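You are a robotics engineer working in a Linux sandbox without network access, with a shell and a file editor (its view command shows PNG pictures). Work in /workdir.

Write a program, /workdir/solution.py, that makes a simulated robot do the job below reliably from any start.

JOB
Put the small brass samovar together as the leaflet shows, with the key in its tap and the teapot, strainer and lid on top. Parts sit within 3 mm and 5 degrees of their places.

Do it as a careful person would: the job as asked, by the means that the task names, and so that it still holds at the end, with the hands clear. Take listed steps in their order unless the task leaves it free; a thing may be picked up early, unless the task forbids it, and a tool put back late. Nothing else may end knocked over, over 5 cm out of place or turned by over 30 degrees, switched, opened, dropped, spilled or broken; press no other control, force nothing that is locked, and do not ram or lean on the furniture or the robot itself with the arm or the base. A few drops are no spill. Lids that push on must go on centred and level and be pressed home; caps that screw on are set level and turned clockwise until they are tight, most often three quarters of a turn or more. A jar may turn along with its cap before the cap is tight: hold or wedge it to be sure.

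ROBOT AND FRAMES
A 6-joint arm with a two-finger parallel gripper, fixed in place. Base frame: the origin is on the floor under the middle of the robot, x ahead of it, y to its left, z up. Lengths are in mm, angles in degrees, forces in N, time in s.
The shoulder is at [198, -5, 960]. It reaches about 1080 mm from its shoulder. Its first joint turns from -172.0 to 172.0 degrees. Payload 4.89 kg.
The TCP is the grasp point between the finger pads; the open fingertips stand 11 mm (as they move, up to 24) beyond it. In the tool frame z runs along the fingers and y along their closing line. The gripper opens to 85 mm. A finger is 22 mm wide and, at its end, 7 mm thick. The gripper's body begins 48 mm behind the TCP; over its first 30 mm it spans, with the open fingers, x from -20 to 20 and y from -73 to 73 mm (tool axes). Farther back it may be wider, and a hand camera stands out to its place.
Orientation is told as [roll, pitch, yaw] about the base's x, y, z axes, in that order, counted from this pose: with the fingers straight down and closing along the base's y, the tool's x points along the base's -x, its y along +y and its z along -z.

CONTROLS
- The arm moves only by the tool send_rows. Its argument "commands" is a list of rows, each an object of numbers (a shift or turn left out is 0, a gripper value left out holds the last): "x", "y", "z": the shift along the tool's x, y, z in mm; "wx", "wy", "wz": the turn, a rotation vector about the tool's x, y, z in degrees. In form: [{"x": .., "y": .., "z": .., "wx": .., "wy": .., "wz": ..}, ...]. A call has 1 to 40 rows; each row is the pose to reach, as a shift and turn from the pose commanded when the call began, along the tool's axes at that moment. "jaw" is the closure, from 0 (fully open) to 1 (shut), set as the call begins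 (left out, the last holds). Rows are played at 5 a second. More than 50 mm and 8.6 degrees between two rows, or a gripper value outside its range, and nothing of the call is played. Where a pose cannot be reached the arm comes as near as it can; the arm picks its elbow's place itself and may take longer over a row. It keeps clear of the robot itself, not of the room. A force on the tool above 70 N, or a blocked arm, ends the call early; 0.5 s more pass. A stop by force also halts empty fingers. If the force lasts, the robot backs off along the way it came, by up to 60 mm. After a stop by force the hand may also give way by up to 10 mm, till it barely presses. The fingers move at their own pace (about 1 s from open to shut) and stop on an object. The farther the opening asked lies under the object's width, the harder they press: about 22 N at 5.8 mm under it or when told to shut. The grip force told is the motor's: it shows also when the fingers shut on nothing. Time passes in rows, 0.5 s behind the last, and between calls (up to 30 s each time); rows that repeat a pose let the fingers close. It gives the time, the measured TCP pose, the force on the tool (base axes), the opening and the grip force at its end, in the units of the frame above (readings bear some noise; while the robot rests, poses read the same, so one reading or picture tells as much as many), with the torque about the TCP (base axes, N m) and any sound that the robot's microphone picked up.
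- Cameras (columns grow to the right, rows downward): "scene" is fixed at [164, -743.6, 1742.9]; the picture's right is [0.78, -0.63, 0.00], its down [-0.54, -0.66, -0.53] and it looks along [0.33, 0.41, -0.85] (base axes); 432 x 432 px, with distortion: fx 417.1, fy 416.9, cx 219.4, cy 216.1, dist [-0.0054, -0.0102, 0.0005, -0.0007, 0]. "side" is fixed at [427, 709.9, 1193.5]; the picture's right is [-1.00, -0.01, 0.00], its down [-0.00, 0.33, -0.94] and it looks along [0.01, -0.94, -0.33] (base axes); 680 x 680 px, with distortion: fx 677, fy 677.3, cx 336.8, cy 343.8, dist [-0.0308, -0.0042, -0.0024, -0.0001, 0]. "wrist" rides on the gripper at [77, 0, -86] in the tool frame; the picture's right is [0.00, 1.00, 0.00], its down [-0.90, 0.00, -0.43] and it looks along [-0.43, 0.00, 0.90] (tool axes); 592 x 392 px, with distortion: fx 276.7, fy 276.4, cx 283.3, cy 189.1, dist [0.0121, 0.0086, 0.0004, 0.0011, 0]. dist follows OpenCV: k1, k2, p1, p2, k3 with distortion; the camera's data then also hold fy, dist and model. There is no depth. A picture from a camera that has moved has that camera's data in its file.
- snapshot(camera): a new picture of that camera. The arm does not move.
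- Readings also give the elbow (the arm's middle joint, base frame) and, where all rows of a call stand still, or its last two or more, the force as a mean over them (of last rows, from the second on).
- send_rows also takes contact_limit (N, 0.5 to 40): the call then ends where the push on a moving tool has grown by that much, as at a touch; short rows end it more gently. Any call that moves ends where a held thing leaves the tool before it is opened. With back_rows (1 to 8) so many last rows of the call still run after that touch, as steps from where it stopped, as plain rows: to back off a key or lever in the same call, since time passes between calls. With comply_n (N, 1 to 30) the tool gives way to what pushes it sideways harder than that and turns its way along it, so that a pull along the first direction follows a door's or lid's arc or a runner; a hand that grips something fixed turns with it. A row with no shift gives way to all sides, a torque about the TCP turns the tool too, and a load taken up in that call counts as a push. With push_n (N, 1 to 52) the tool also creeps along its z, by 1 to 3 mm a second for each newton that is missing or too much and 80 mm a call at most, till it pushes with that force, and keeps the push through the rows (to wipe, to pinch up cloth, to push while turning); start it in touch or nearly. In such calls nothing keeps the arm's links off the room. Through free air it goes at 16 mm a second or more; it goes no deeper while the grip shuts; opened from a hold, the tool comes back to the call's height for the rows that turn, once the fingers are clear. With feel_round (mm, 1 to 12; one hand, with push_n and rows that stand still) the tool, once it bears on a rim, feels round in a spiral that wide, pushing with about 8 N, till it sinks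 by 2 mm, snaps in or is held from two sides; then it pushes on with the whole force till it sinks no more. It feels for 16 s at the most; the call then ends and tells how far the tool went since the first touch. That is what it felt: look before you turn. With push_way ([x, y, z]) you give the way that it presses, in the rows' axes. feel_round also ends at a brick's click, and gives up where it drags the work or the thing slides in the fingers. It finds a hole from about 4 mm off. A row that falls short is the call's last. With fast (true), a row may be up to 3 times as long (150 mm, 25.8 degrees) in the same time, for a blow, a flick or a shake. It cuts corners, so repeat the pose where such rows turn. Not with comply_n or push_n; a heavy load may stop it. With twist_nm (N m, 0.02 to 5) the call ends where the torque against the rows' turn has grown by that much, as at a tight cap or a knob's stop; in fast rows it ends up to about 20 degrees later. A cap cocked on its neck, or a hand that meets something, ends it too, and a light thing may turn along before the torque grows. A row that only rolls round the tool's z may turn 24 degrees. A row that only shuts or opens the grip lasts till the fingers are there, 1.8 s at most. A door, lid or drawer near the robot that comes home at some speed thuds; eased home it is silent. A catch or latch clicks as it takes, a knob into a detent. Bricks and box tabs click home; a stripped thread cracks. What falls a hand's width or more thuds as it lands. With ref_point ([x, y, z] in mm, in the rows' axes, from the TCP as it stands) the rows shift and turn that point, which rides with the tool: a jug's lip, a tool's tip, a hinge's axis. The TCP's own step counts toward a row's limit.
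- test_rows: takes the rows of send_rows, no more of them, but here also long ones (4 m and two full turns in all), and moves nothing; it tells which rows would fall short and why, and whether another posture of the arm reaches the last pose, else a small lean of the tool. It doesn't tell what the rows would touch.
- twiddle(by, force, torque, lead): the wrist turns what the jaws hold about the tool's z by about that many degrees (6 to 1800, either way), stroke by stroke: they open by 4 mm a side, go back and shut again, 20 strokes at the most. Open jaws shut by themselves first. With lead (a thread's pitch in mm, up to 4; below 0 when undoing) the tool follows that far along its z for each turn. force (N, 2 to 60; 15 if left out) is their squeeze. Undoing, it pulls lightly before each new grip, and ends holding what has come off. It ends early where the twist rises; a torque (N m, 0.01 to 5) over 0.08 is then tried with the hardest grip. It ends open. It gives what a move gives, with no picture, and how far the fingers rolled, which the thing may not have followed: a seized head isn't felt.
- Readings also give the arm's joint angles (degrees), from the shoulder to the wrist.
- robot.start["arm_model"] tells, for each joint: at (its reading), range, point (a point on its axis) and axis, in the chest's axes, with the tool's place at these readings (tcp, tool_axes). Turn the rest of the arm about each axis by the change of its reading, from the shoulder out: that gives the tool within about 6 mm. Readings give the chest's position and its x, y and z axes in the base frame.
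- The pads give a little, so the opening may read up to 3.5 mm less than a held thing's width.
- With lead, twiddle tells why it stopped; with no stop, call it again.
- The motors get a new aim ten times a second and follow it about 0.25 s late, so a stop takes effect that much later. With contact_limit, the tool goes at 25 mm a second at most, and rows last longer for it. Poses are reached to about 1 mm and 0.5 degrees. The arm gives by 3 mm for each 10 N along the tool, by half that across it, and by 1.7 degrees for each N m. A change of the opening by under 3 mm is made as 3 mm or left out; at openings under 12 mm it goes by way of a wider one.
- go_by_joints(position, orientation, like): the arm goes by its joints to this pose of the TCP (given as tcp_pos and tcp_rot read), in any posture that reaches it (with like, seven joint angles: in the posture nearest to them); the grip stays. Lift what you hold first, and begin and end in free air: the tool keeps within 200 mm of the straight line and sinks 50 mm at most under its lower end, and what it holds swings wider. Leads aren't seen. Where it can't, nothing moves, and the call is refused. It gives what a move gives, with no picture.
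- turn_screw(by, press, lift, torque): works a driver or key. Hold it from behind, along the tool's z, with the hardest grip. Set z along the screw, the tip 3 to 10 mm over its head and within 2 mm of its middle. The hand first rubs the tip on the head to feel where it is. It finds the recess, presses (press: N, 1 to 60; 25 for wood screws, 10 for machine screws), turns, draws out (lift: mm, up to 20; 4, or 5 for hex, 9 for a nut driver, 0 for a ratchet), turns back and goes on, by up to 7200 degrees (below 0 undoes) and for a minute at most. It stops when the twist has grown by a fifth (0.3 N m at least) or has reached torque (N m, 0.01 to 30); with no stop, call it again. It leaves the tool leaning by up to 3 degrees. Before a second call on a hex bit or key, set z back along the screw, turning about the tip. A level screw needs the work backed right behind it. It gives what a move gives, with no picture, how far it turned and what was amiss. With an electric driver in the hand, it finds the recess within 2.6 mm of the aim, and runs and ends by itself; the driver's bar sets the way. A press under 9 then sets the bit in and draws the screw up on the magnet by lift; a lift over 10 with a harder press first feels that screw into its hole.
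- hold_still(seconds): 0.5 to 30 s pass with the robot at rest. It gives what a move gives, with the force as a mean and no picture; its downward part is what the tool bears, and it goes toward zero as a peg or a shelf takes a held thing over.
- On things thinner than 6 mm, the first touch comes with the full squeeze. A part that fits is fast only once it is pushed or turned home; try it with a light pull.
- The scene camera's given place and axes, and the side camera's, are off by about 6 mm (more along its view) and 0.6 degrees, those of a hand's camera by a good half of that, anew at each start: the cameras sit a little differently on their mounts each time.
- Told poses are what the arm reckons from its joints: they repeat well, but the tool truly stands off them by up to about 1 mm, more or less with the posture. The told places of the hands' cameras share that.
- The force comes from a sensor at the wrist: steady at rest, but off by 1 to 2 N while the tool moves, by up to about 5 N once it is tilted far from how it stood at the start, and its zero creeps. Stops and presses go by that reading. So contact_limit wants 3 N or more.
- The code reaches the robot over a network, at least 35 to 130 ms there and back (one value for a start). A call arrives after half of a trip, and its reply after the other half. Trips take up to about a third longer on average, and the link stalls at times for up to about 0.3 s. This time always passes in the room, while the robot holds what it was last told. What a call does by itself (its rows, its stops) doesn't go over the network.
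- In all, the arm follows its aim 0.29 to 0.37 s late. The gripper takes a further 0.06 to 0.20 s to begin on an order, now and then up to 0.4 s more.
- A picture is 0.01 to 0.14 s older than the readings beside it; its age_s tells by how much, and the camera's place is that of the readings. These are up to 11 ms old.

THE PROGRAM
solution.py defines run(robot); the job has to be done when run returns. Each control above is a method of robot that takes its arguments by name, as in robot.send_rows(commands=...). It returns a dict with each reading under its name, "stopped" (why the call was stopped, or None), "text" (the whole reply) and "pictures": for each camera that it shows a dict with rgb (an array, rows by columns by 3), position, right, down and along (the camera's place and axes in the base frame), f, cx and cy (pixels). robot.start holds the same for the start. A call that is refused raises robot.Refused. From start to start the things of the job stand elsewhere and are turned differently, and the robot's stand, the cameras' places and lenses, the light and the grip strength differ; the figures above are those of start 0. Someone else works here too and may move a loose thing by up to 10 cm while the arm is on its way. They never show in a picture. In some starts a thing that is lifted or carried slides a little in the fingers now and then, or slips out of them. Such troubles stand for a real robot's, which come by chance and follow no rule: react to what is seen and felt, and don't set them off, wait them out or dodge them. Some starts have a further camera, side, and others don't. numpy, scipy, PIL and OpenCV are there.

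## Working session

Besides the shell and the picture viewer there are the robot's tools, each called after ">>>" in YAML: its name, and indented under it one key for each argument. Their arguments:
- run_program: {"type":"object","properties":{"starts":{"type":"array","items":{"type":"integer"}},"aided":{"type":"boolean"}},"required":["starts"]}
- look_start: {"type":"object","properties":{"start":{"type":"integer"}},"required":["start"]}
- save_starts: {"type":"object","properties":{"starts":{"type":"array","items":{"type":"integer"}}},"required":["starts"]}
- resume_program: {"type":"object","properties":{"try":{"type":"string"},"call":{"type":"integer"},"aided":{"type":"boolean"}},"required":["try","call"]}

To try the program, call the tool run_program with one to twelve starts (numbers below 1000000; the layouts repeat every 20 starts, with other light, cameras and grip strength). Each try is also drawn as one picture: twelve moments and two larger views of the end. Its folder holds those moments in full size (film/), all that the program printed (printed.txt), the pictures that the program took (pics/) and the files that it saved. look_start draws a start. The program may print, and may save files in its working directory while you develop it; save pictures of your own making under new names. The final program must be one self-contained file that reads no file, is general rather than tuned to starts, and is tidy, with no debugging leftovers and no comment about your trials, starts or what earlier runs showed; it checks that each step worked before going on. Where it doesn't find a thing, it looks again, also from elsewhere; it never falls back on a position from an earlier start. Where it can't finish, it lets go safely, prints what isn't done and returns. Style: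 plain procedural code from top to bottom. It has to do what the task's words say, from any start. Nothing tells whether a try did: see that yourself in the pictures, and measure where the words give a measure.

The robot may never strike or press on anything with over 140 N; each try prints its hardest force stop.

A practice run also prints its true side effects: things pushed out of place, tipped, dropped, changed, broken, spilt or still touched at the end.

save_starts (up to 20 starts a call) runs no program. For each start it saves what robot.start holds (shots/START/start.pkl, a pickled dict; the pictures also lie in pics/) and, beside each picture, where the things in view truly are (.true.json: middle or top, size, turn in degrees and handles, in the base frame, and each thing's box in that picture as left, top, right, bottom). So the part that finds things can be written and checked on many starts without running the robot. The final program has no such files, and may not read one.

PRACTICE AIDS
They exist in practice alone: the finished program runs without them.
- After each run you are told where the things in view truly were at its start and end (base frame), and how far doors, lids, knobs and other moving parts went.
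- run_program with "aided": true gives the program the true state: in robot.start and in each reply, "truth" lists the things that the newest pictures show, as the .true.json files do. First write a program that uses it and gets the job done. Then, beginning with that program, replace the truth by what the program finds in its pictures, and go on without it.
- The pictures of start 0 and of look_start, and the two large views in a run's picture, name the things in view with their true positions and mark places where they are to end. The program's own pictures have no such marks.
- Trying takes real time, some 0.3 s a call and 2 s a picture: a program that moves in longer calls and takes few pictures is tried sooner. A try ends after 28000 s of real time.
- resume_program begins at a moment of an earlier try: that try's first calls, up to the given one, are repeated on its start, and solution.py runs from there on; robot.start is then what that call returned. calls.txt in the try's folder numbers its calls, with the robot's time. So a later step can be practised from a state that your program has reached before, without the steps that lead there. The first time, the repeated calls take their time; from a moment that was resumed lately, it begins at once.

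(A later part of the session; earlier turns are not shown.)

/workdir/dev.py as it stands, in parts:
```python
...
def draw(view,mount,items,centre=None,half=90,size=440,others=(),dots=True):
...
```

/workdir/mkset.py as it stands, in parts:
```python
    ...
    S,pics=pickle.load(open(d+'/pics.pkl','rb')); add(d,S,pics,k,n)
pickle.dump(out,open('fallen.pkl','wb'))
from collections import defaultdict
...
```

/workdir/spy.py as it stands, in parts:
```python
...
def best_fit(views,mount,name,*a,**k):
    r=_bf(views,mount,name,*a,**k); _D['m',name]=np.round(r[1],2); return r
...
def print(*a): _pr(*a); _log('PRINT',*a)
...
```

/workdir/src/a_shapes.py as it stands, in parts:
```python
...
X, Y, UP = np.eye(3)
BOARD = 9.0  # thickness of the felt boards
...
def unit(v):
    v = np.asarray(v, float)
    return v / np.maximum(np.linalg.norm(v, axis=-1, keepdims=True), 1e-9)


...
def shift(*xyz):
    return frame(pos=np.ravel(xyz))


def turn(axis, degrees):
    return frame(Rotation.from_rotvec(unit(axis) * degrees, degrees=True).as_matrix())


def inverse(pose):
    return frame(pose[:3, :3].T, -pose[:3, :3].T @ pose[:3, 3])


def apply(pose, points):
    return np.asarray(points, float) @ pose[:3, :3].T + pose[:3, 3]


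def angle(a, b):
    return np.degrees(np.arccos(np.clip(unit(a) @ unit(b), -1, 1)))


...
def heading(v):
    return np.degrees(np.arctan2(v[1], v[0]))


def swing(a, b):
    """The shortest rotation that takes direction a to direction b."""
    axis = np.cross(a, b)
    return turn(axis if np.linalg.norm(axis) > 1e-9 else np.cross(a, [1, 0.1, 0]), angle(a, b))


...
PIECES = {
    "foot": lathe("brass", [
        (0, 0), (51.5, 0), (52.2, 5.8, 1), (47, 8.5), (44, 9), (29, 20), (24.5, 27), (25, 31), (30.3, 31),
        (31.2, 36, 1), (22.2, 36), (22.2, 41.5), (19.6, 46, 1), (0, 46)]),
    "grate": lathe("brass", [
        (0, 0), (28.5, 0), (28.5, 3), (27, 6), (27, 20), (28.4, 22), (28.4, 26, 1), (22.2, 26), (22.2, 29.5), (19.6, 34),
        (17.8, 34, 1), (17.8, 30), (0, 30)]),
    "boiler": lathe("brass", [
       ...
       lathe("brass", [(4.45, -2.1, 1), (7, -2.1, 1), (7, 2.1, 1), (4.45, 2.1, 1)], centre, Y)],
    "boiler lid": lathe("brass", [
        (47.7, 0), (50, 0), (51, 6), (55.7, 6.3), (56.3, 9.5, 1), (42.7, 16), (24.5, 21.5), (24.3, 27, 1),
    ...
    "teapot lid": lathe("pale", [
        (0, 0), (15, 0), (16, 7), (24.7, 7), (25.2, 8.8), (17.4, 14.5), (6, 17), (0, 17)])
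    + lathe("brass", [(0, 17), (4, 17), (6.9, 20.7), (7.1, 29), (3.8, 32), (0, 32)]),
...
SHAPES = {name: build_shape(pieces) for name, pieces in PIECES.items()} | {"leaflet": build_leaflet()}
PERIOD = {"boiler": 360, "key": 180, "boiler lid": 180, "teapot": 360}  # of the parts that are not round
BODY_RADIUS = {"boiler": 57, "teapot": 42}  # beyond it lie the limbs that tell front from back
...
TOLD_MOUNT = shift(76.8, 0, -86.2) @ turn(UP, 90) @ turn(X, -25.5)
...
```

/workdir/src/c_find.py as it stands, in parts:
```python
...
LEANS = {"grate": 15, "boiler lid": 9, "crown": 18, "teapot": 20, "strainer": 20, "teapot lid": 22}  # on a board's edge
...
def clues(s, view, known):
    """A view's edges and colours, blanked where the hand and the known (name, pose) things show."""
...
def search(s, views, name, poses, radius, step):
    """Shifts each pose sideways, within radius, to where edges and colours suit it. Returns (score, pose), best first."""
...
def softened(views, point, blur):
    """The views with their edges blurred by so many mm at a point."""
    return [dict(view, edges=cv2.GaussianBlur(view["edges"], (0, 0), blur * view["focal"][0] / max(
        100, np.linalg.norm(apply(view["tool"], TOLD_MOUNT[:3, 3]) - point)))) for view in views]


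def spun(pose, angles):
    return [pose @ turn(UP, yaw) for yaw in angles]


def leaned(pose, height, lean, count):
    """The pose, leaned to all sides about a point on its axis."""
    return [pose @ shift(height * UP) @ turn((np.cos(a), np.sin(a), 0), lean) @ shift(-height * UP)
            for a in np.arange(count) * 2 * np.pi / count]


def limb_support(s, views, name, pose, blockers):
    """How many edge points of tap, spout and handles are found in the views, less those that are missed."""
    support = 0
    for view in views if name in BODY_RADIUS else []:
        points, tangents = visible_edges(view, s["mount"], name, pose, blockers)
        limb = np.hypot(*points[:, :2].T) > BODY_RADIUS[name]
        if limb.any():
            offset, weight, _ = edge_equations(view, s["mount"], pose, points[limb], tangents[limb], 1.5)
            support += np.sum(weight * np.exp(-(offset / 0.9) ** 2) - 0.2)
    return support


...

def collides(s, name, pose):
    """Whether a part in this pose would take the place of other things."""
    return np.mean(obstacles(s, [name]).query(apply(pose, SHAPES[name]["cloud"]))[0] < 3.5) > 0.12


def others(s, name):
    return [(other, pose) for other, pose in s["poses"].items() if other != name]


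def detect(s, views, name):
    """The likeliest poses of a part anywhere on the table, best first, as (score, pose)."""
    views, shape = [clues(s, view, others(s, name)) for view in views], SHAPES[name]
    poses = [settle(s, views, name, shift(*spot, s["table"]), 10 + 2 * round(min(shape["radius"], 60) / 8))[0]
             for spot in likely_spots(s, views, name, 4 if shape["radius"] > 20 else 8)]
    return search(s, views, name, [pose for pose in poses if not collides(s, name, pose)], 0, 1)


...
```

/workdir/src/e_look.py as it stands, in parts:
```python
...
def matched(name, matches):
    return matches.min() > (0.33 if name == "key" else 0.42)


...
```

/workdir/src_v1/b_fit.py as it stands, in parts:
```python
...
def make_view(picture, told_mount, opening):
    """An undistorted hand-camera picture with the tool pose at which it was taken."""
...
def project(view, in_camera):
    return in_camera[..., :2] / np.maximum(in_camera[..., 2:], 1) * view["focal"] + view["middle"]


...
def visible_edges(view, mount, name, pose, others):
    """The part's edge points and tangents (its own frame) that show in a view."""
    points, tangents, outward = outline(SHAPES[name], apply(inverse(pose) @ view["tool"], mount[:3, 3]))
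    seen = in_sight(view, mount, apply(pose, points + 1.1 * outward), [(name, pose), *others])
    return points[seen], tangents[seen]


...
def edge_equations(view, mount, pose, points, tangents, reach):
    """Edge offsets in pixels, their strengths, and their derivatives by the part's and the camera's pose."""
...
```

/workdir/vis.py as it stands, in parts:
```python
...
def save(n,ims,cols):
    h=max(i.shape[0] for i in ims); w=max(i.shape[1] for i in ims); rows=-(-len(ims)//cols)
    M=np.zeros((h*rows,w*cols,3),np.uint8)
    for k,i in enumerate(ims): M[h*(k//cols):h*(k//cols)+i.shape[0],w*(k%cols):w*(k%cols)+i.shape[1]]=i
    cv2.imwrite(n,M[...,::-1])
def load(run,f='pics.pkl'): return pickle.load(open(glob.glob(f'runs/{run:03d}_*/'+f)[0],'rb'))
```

View /tmp/show.png

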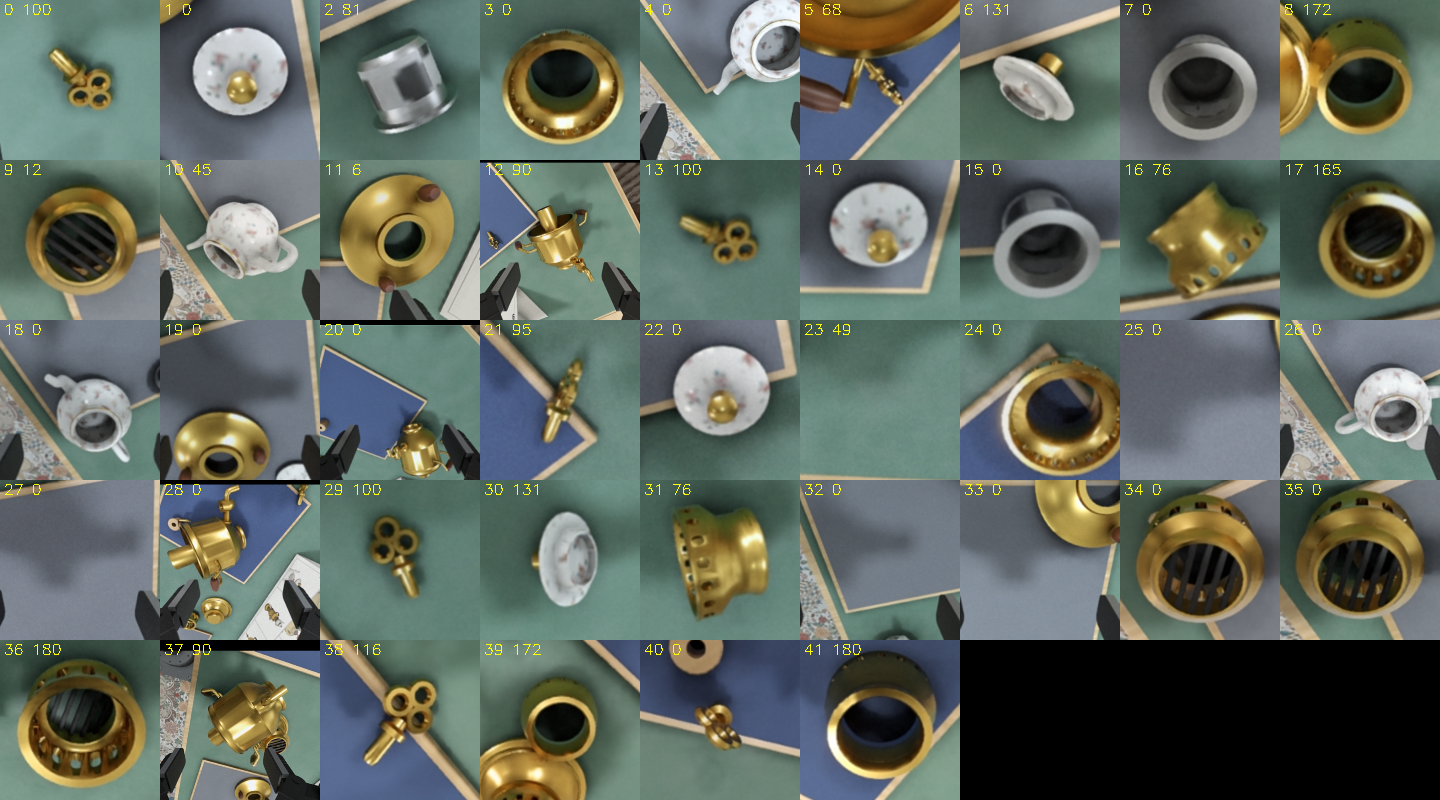

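```bash
cd /workdir && export OMP_NUM_THREADS=1 OPENBLAS_NUM_THREADS=1 && python3 - <<'EOF'
def sub(f,a,b):
    t=open(f).read(); assert t.count(a)==1,(f,a,t.count(a)); open(f,'w').write(t.replace(a,b))
sub('src/a_shapes.py','''        (0, 0), (28.5, 0), (28.5, 3), (27, 6), (27, 20), (28.4, 22), (28.4, 26, 1), (22.2, 26), (22.2, 29.5), (19.6, 34),
        (17.8, 34, 1), (17.8, 30), (0, 30)]),''','''        (22.8, 0, 1), (28.5, 0), (28.5, 3), (27, 6), (27, 20), (28.4, 22), (28.4, 26, 1), (22.2, 26), (22.2, 29.5),
        (19.6, 34), (17.8, 34, 1), (17.8, 30), (0, 30), (0, 28), (17.8, 28), (17.8, 22, 1), (22.8, 21)]),''')
sub('src/a_shapes.py','''        (0, 0), (15, 0), (16, 7), (24.7, 7)''','''        (0, 8), (12.6, 8), (12.6, 0, 1), (15, 0), (16, 7), (24.7, 7)''')
t=open('src/c_find.py').read()
a=t.index('def limb_support'); b=t.index('def collides')
t=t[:a]+'''def support(s, views, name, pose, beyond=0):
    """How many of a part's edge points (beyond a radius) lie on edges in the views, less a share of all that show."""
    total = 0
    for view in views:
        points, tangents = visible_edges(view, s["mount"], name, pose, neighbours(s, name, pose))
        chosen = np.hypot(*points[:, :2].T) >= beyond
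        if chosen.any():
            offset, weight, _ = edge_equations(view, s["mount"], pose, points[chosen], tangents[chosen], 1.5)
            total += np.sum(weight * np.exp(-(offset / 0.9) ** 2) - (0.2 if beyond else 0.35))
    return total


def refine(s, views, name, poses, slack):
    """The best fit from the poses, tried again from other leans and turns. Returns pose and matches."""
    blockers = neighbours(s, name, poses[0])

    def best(starts, beyond=0):
        fits = [best_fit(views, s["mount"], name, [start], slack, others=blockers) for start in starts]
        return max(fits, key=lambda fit: support(s, views, name, fit[0])
                   + (3 * support(s, views, name, fit[0], beyond) if beyond else 0))

    pose, matches = best(poses)
    for lean in (6, 11):
        if name in LEANS and 0.2 < matches.max() and matches[matches > 0].min() < 0.6:
            pose, matches = best([pose, *leaned(pose, 0.8 * SHAPES[name]["height"], lean, 5)])
    if name in PERIOD and matches.max() > 0.2:
        poses = spun(pose, np.arange(0, PERIOD[name], 12 if name == "key" else 4))
        turned = search(s, softened(views, pose[:3, 3], 1.1), name, poses, 0, 1)[0][1]
        pose, matches = best([pose, *spun(turned, range(0, PERIOD[name], 180))], BODY_RADIUS.get(name, 0))
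    return pose, matches


def middle(name, pose):
    return apply(pose, SHAPES[name]["height"] / 2 * UP)


def bottom(name, pose):
    return apply(pose, SHAPES[name]["cloud"])[:, 2].min()


def laid_down(s, name, turned, spot):
    """The pose of a part that is turned so and rests on the cloth with its middle over a spot."""
    return shift(*(spot[:2] - middle(name, turned)[:2]), s["table"] - bottom(name, turned)) @ turned


def distinct(found, name, count):
    """The best few of the ranked poses that differ from each other."""
    poses = []
    for _, pose in found:
        if len(poses) < count and all(angle(pose[:3, 2], other[:3, 2]) > 14
                                      or name in PERIOD and angle(pose[:3, 0], other[:3, 0]) > 25 for other in poses):
            poses.append(pose)
    return poses


def tumbled_poses(s, views, name, spot, radius):
    """The likeliest poses of a part that may lie any way up near a spot, searched from coarse to fine."""
    size, centre = SHAPES[name]["radius"] ** 0.5 / 5, SHAPES[name]["height"] / 2
    poses = [shift(BOARD / 2 * UP) @ laid_down(s, name, turn(UP, yaw) @ turn(X, tilt) @ turn(UP, spin), spot)
             for tilt in range(0, 181, 20) for spin in range(0, PERIOD.get(name, 1), 45)
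             for yaw in np.linspace(0, 360, 1 + int(17 * np.sin(np.radians(tilt))), endpoint=False)]
    found = search(s, softened(views, spot, 2.4 * size), name, poses, radius + 6 * size, 3 * size)
    for count, lean, blur in ((14, 10, 1.5), (8, 5, 1)):
        poses = [shift(z * UP) @ turned for pose in distinct(found, name, count) for z in (-lean / 2.5, 0, lean / 2.5)
                 for turned in [pose, *leaned(pose, centre, lean, 6), *spun(pose, (-1.5 * lean, 1.5 * lean))]]
        found = search(s, softened(views, spot, blur * size), name, poses, 4 * blur * size, blur * size)
    return found


def standing_poses(s, views, name, pose, radius):
    """The likeliest poses of a part that stands near a pose: on the cloth, on a board or on its edge."""
    turns = spun(turn(UP, heading(pose[:3, 0])), range(0, 180, 20) if name == "key" else [0])
    poses = [shift(z * UP) @ laid_down(s, name, turned, middle(name, pose)) for turned in turns
             for z in ([0] if name == "foot" else [0, BOARD])]
    if name in LEANS:
        poses += leaned(shift(6 * UP) @ poses[0], SHAPES[name]["height"] / 2, LEANS[name], 8)
    return search(s, softened(views, pose[:3, 3], 1.1), name, poses, radius, 2)


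def settle(s, views, name, pose, radius):
    """Searches for a part that rests on the table near a pose, and fits it there. Returns pose and matches."""
    found = standing_poses(s, views, name, pose, radius)
    poses = [pose for score, pose in found[:3] if score > 0.04]
    if name in s["fallen"]:
        poses += distinct(tumbled_poses(s, views, name, middle(name, pose), radius), name, 5)
    if not poses:
        return found[0][1], np.zeros(len(views))
    return refine(s, views, name, poses, (5, 8) if name in LEANS or name in s["fallen"] else (5, 5, 5, 1, 1, 10))


'''+t[b:]
t=t.replace('''def detect(s,''','''def neighbours(s, name, pose):
    return [(other, place) for other, place in others(s, name)
            if np.linalg.norm((place - pose)[:2, 3]) < SHAPES[other]["radius"] + 130]


def detect(s,''')
open('src/c_find.py','w').write(t)
EOF
cat > t18.py <<'EOF'
import sys
exec(open('dev.py').read())
from multiprocessing import Pool
D=pickle.load(open('fallen.pkl','rb'))
def one(i):
    o=D[i]; s=o['s']; n=o['name']; t0=time.time(); s['fallen']={n}
    views=[clues(s,make_view(p,TOLD_MOUNT,85),others(s,n)) for p in o['pics'][2:]]
    pose,m=settle(s,views,n,s['poses'][n],14)
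    c=apply(pose,[*{'boiler':[0,-24.5],'teapot':[-2,0]}.get(n,[0,0]),o['t']['size'][2]/2]); e=c-o['t']['centre']; tl=angle(pose[:3,2],UP)
    bad=np.abs(e).max()>2.6 or abs(tl-o['t']['tilt'])>3.5 or not matched(n,m)
    im=draw(views[0],s['mount'],[(n,pose)],centre=project(views[0],apply(inverse(views[0]['tool']@s['mount']),middle(n,pose))),half={'boiler':190,'boiler lid':120,'teapot':120}.get(n,70),size=330); cv2.putText(im,str(i),(3,14),0,.5,(255,255,0),1)
    return bad,f"{i} {n} {m.round(2)} err {e.round(1)} tilt {tl:.0f}/{o['t']['tilt']} {time.time()-t0:.0f}s",im
ids=[int(a) for a in sys.argv[1:]] or [i for i in range(len(D)) if i not in(4,19,20,23,25,27,32,33)]
R=Pool(2).map(one,ids,1)
for b,l,im in R:
    if b or sys.argv[1:]: print(l)
print(sum(not r[0] for r in R),'ok of',len(R), 'worst ok:',sorted((r[1].split('[')[1].split(']')[0],r[1].split()[0]) for r in R if not r[0])[:4])
ims=[r[2] for r in R if r[0] or sys.argv[1:]]
if ims: save('/tmp/show.png',ims[:15],5)
EOF
time python3 t18.py
```

```text
5 key [0.3  0.66] err [-7.8 -0.8  6.9] tilt 150/68 5s
11 boiler lid [0.06 0.24] err [-56.8 -17.9  28.1] tilt 105/6 6s
17 grate [0.52 0.48] err [ 7.9 -1.7 -3.8] tilt 176/165 3s
18 teapot [0.69 0.69] err [  4.2 -21.3  -1.3] tilt 0/0 7s
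21 key [0.5  0.58] err [ 4.3 -4.5 -3.9] tilt 103/95 6s
24 crown [0.68 0.71] err [11.7  5.2  0.2] tilt 0/0 3s
26 teapot [0.68 0.75] err [ 29.6 -20.5  -0.3] tilt 0/0 8s
28 boiler [0.18 0.14] err [-46.1 -35.    2.2] tilt 140/0 10s
37 boiler [0.4  0.42] err [-1.2  0.1 -0.2] tilt 93/90 11s
25 ok of 34 worst ok: [('0.53 0.54', '13'), ('0.53 0.61', '36'), ('0.55 0.65', '31'), ('0.57 0.53', '12')]
real	1m26.006s
user	2m46.636s
sys	0m0.405s
```

View /tmp/show.png

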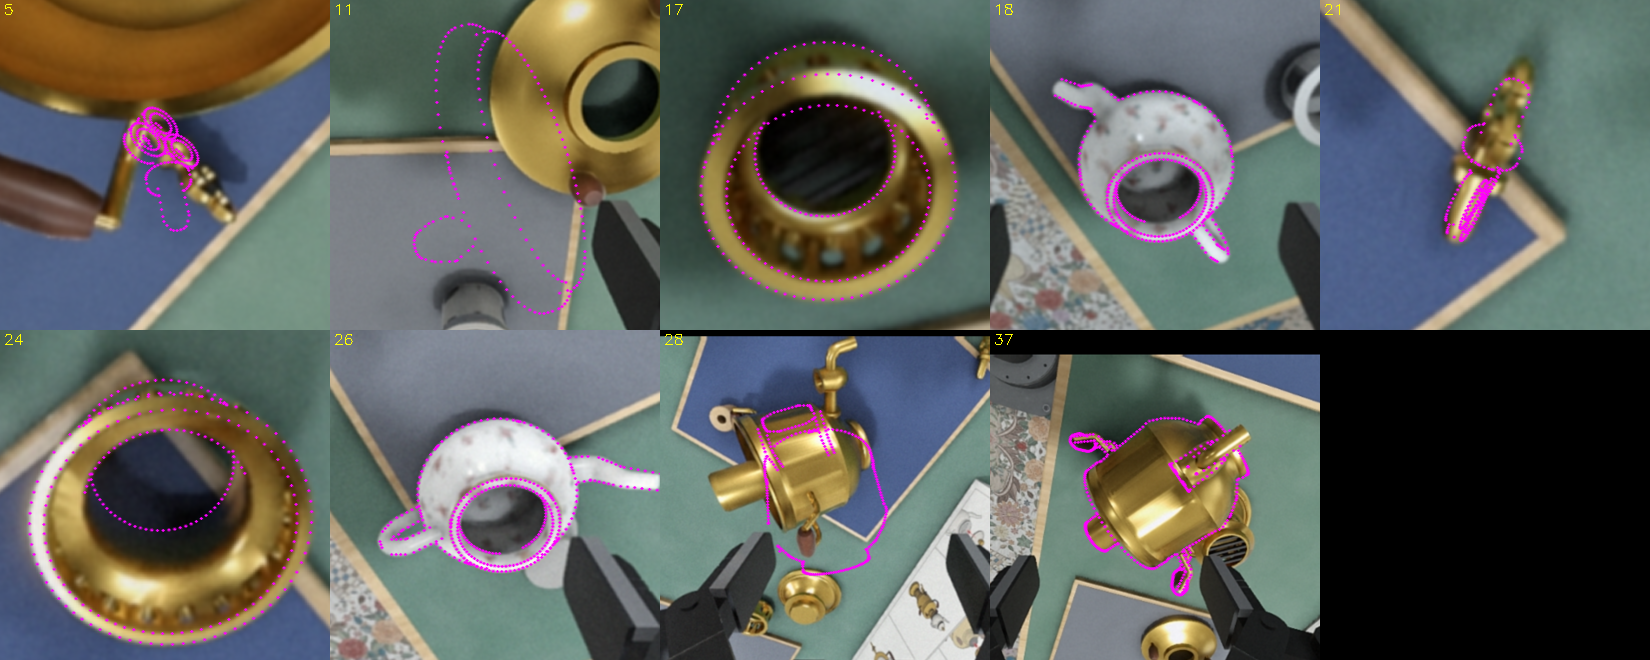

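```bash
cd /workdir && export OMP_NUM_THREADS=1 OPENBLAS_NUM_THREADS=1 && cat > t19.py <<'EOF'
exec(open('dev.py').read())
D=pickle.load(open('fallen.pkl','rb')); ims=[]
for i in (21,5):
    o=D[i]; s=o['s']; n=o['name']; views=[clues(s,make_view(p,TOLD_MOUNT,85),others(s,n)) for p in o['pics'][2:]]
    f=tumbled_poses(s,views,n,middle(n,s['poses'][n]),14)
    for p in distinct(f,n,8):
        pose,m=best_fit(views,s['mount'],n,[p],(5,8),others=neighbours(s,n,p)); e=middle(n,pose)-o['t']['centre']
        print(i,round(search(s,views,n,[pose],0,1)[0][0],2),m.round(2),round(support(s,views,n,pose)),e.round(0),pose[:3,2].round(1),pose[2,0].round(1))
    ims+=[draw(v,s['mount'],[(n,shift(o['t']['centre'])@shift(0,0,-30))],half=50,size=330,dots=False) for v in views]
for i in (12,37,28):
    o=D[i]; s=o['s']; n=o['name']; views=[clues(s,make_view(p,TOLD_MOUNT,85),others(s,n)) for p in o['pics'][2:]]
    pose,m=settle(s,views,n,s['poses'][n],14 if i!=28 else 70); print(m); pickle.dump(pose,open(f'/tmp/b{i}.pkl','wb'))
    for v in views:
        ims.append(draw(v,s['mount'],[(n,pose)],centre=project(v,apply(inverse(v['tool']@s['mount'])@pose,(0,-50,40))),half=95,size=330))
save('/tmp/show.png',ims,5)
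EOF
python3 t19.py
```

```text
21 0.28 [0.59 0.44] 59 [ 4. -4.  0.] [ 0.4 -0.5 -0.8] 0.6
21 0.31 [0.62 0.36] 48 [ 5. -6. -3.] [ 0.4 -0.8 -0.5] 0.8
21 0.28 [0.5  0.57] 96 [ 4. -4. -4.] [ 0.4 -0.9 -0.2] 0.9
21 0.27 [0.45 0.67] 84 [ 2. -6.  6.] [ 0.4 -0.4 -0.8] 0.5
21 0.22 [0.36 0.56] 68 [ 2. -3. -2.] [ 0.3 -0.9  0.1] 0.9
21 0.2 [0.5  0.33] 30 [ 3. -6. -1.] [ 0.2 -0.8  0.5] 0.8
21 0.19 [0.38 0.41] 27 [ 2. -6.  4.] [-0.  -0.6  0.8] 0.6
21 0.19 [0.39 0.33] 3 [ 3. -3.  5.] [ 0.3 -0.1 -0.9] 0.2
5 0.21 [0.3  0.64] 59 [-8. -1.  7.] [-0.4  0.3 -0.9] 0.4
5 0.18 [0.34 0.63] 42 [-9. -3. 13.] [-0.1  0.3 -0.9] 0.1
5 0.18 [0.34 0.55] 47 [ 2.  2. -3.] [-0.8  0.2 -0.5] 0.8
5 0.16 [0.31 0.53] 31 [-7.  3. -3.] [-0.6 -0.3  0.8] 0.6
5 0.16 [0.31 0.48] 25 [-4.  4. -7.] [-1.  -0.1  0.2] 0.9
5 0.16 [0.35 0.55] 59 [-3.  1.  0.] [-1.   0.  -0.1] 1.0
5 0.17 [0.38 0.6 ] 48 [-11.  -1.   5.] [ 0.1  0.3 -0.9] 0.1
5 0.16 [0.25 0.5 ] 21 [-9.  3. -4.] [-0.8 -0.2  0.5] 0.8
[0.57108521 0.53223914]
[0.39843938 0.42005218]
[0.44222591 0.42353513]
```

View /tmp/show.png

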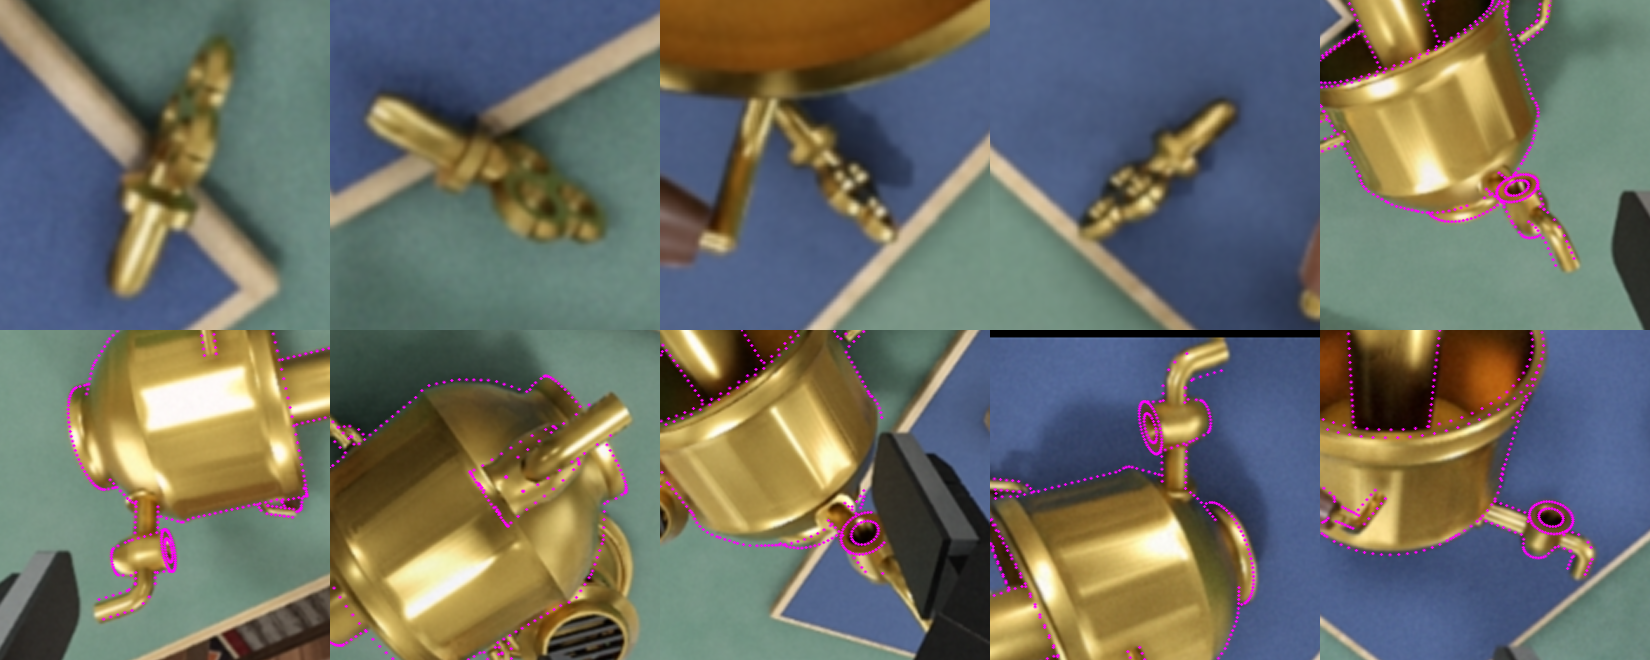

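```bash
cd /workdir && export OMP_NUM_THREADS=1 OPENBLAS_NUM_THREADS=1 && cat > t19.py <<'EOF'
exec(open('dev.py').read())
D=pickle.load(open('fallen.pkl','rb')); ims=[]
for i,ax in ((21,(-.35,.9,-.1)),(5,(-.9,.1,.37)),(5,(.9,-.1,.37))):
    o=D[i]; s=o['s']; n=o['name']; views=[clues(s,make_view(p,TOLD_MOUNT,85),others(s,n)) for p in o['pics'][2:]]; R=[]
    for spin in range(0,180,15):
        p=shift(o['t']['centre'])@swing(UP,unit(ax))@turn(UP,spin)@shift(0,0,-25)
        pose,m=best_fit(views,s['mount'],n,[p],(5,8),others=neighbours(s,n,p)); e=middle(n,pose)-o['t']['centre']
        R.append((round(support(s,views,n,pose)),round(search(s,views,n,[pose],0,1)[0][0],2),m.round(2),e.round(0),pose[:3,2].round(1),pose[2,0].round(1),pose))
    r=max(R,key=lambda r:r[0]); print(i,r[:-1]); ims+=[draw(v,s['mount'],[(n,r[-1])],half=50,size=280) for v in views]
save('/tmp/show.png',ims,6)
# boiler profile residuals
prof=PIECES['boiler'][0][1]; rows=[]
for i in (12,37,28):
    o=D[i]; s=o['s']; pose=pickle.load(open(f'/tmp/b{i}.pkl','rb'))
    for p in o['pics'][2:]:
        v=make_view(p,TOLD_MOUNT,85); P,T=visible_edges(v,s['mount'],'boiler',pose,others(s,'boiler')); off,w,J=edge_equations(v,s['mount'],pose,P,T,5)
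        r=np.hypot(*P[:,:2].T); k=(J[:,:2]*P[:,:2]).sum(1)/r; ok=(r<56)&(r>20)&(w>.6)&(np.abs(k)>.6)&(np.abs(np.abs(P[:,0])-0)>-1)
        rows.append(np.c_[P[ok,2],r[ok],(off/k)[ok]])
R=np.vstack(rows)
for z in range(0,108,6):
    m=(R[:,0]>=z)&(R[:,0]<z+6)
    if m.any(): print(z,m.sum(),R[m,1].mean().round(1),np.percentile(R[m,2],[25,50,75]).round(1))
EOF
python3 t19.py
```

```text
21 (71, np.float64(0.27), array([0.51, 0.45]), array([ 1., -0., -0.]), array([-0.4,  0.9, -0.1]), np.float64(-1.0))
5 (20, np.float64(0.04), array([0.46, 0.32]), array([ 1.,  0., -1.]), array([-0.9,  0.1,  0.4]), np.float64(0.9))
5 (84, np.float64(0.14), array([0.48, 0.53]), array([ 1.,  0., -1.]), array([ 0.9, -0.1,  0.4]), np.float64(-0.9))
0 108 28.5 [-0.6  0.1  0.7]
6 14 29.3 [-2.4 -0.6 -0.2]
12 55 38.9 [-2.6 -0.8  0.9]
18 22 42.6 [-2.  -1.4 -1. ]
24 53 48.7 [-2.  -1.1 -0.7]
30 22 51.8 [-1.7 -1.  -0.7]
36 69 54.3 [-1.  -0.1  0.3]
42 19 53.5 [0.  0.4 0.7]
48 18 53.5 [-0.1  0.3  0.7]
54 20 53.5 [-0.8  0.1  0.3]
60 22 53.5 [-0.3  0.2  0.4]
66 17 53.5 [-0.4  0.   0.3]
72 15 53.5 [-0.1  0.3  0.5]
78 19 53.5 [-0.7 -0.   0.6]
84 19 53.5 [-0.   0.4  0.7]
90 39 54.5 [-0.2  0.2  0.5]
96 22 54.8 [-0.5 -0.1  0.5]
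102 345 53.4 [-0.4  0.   1. ]
```

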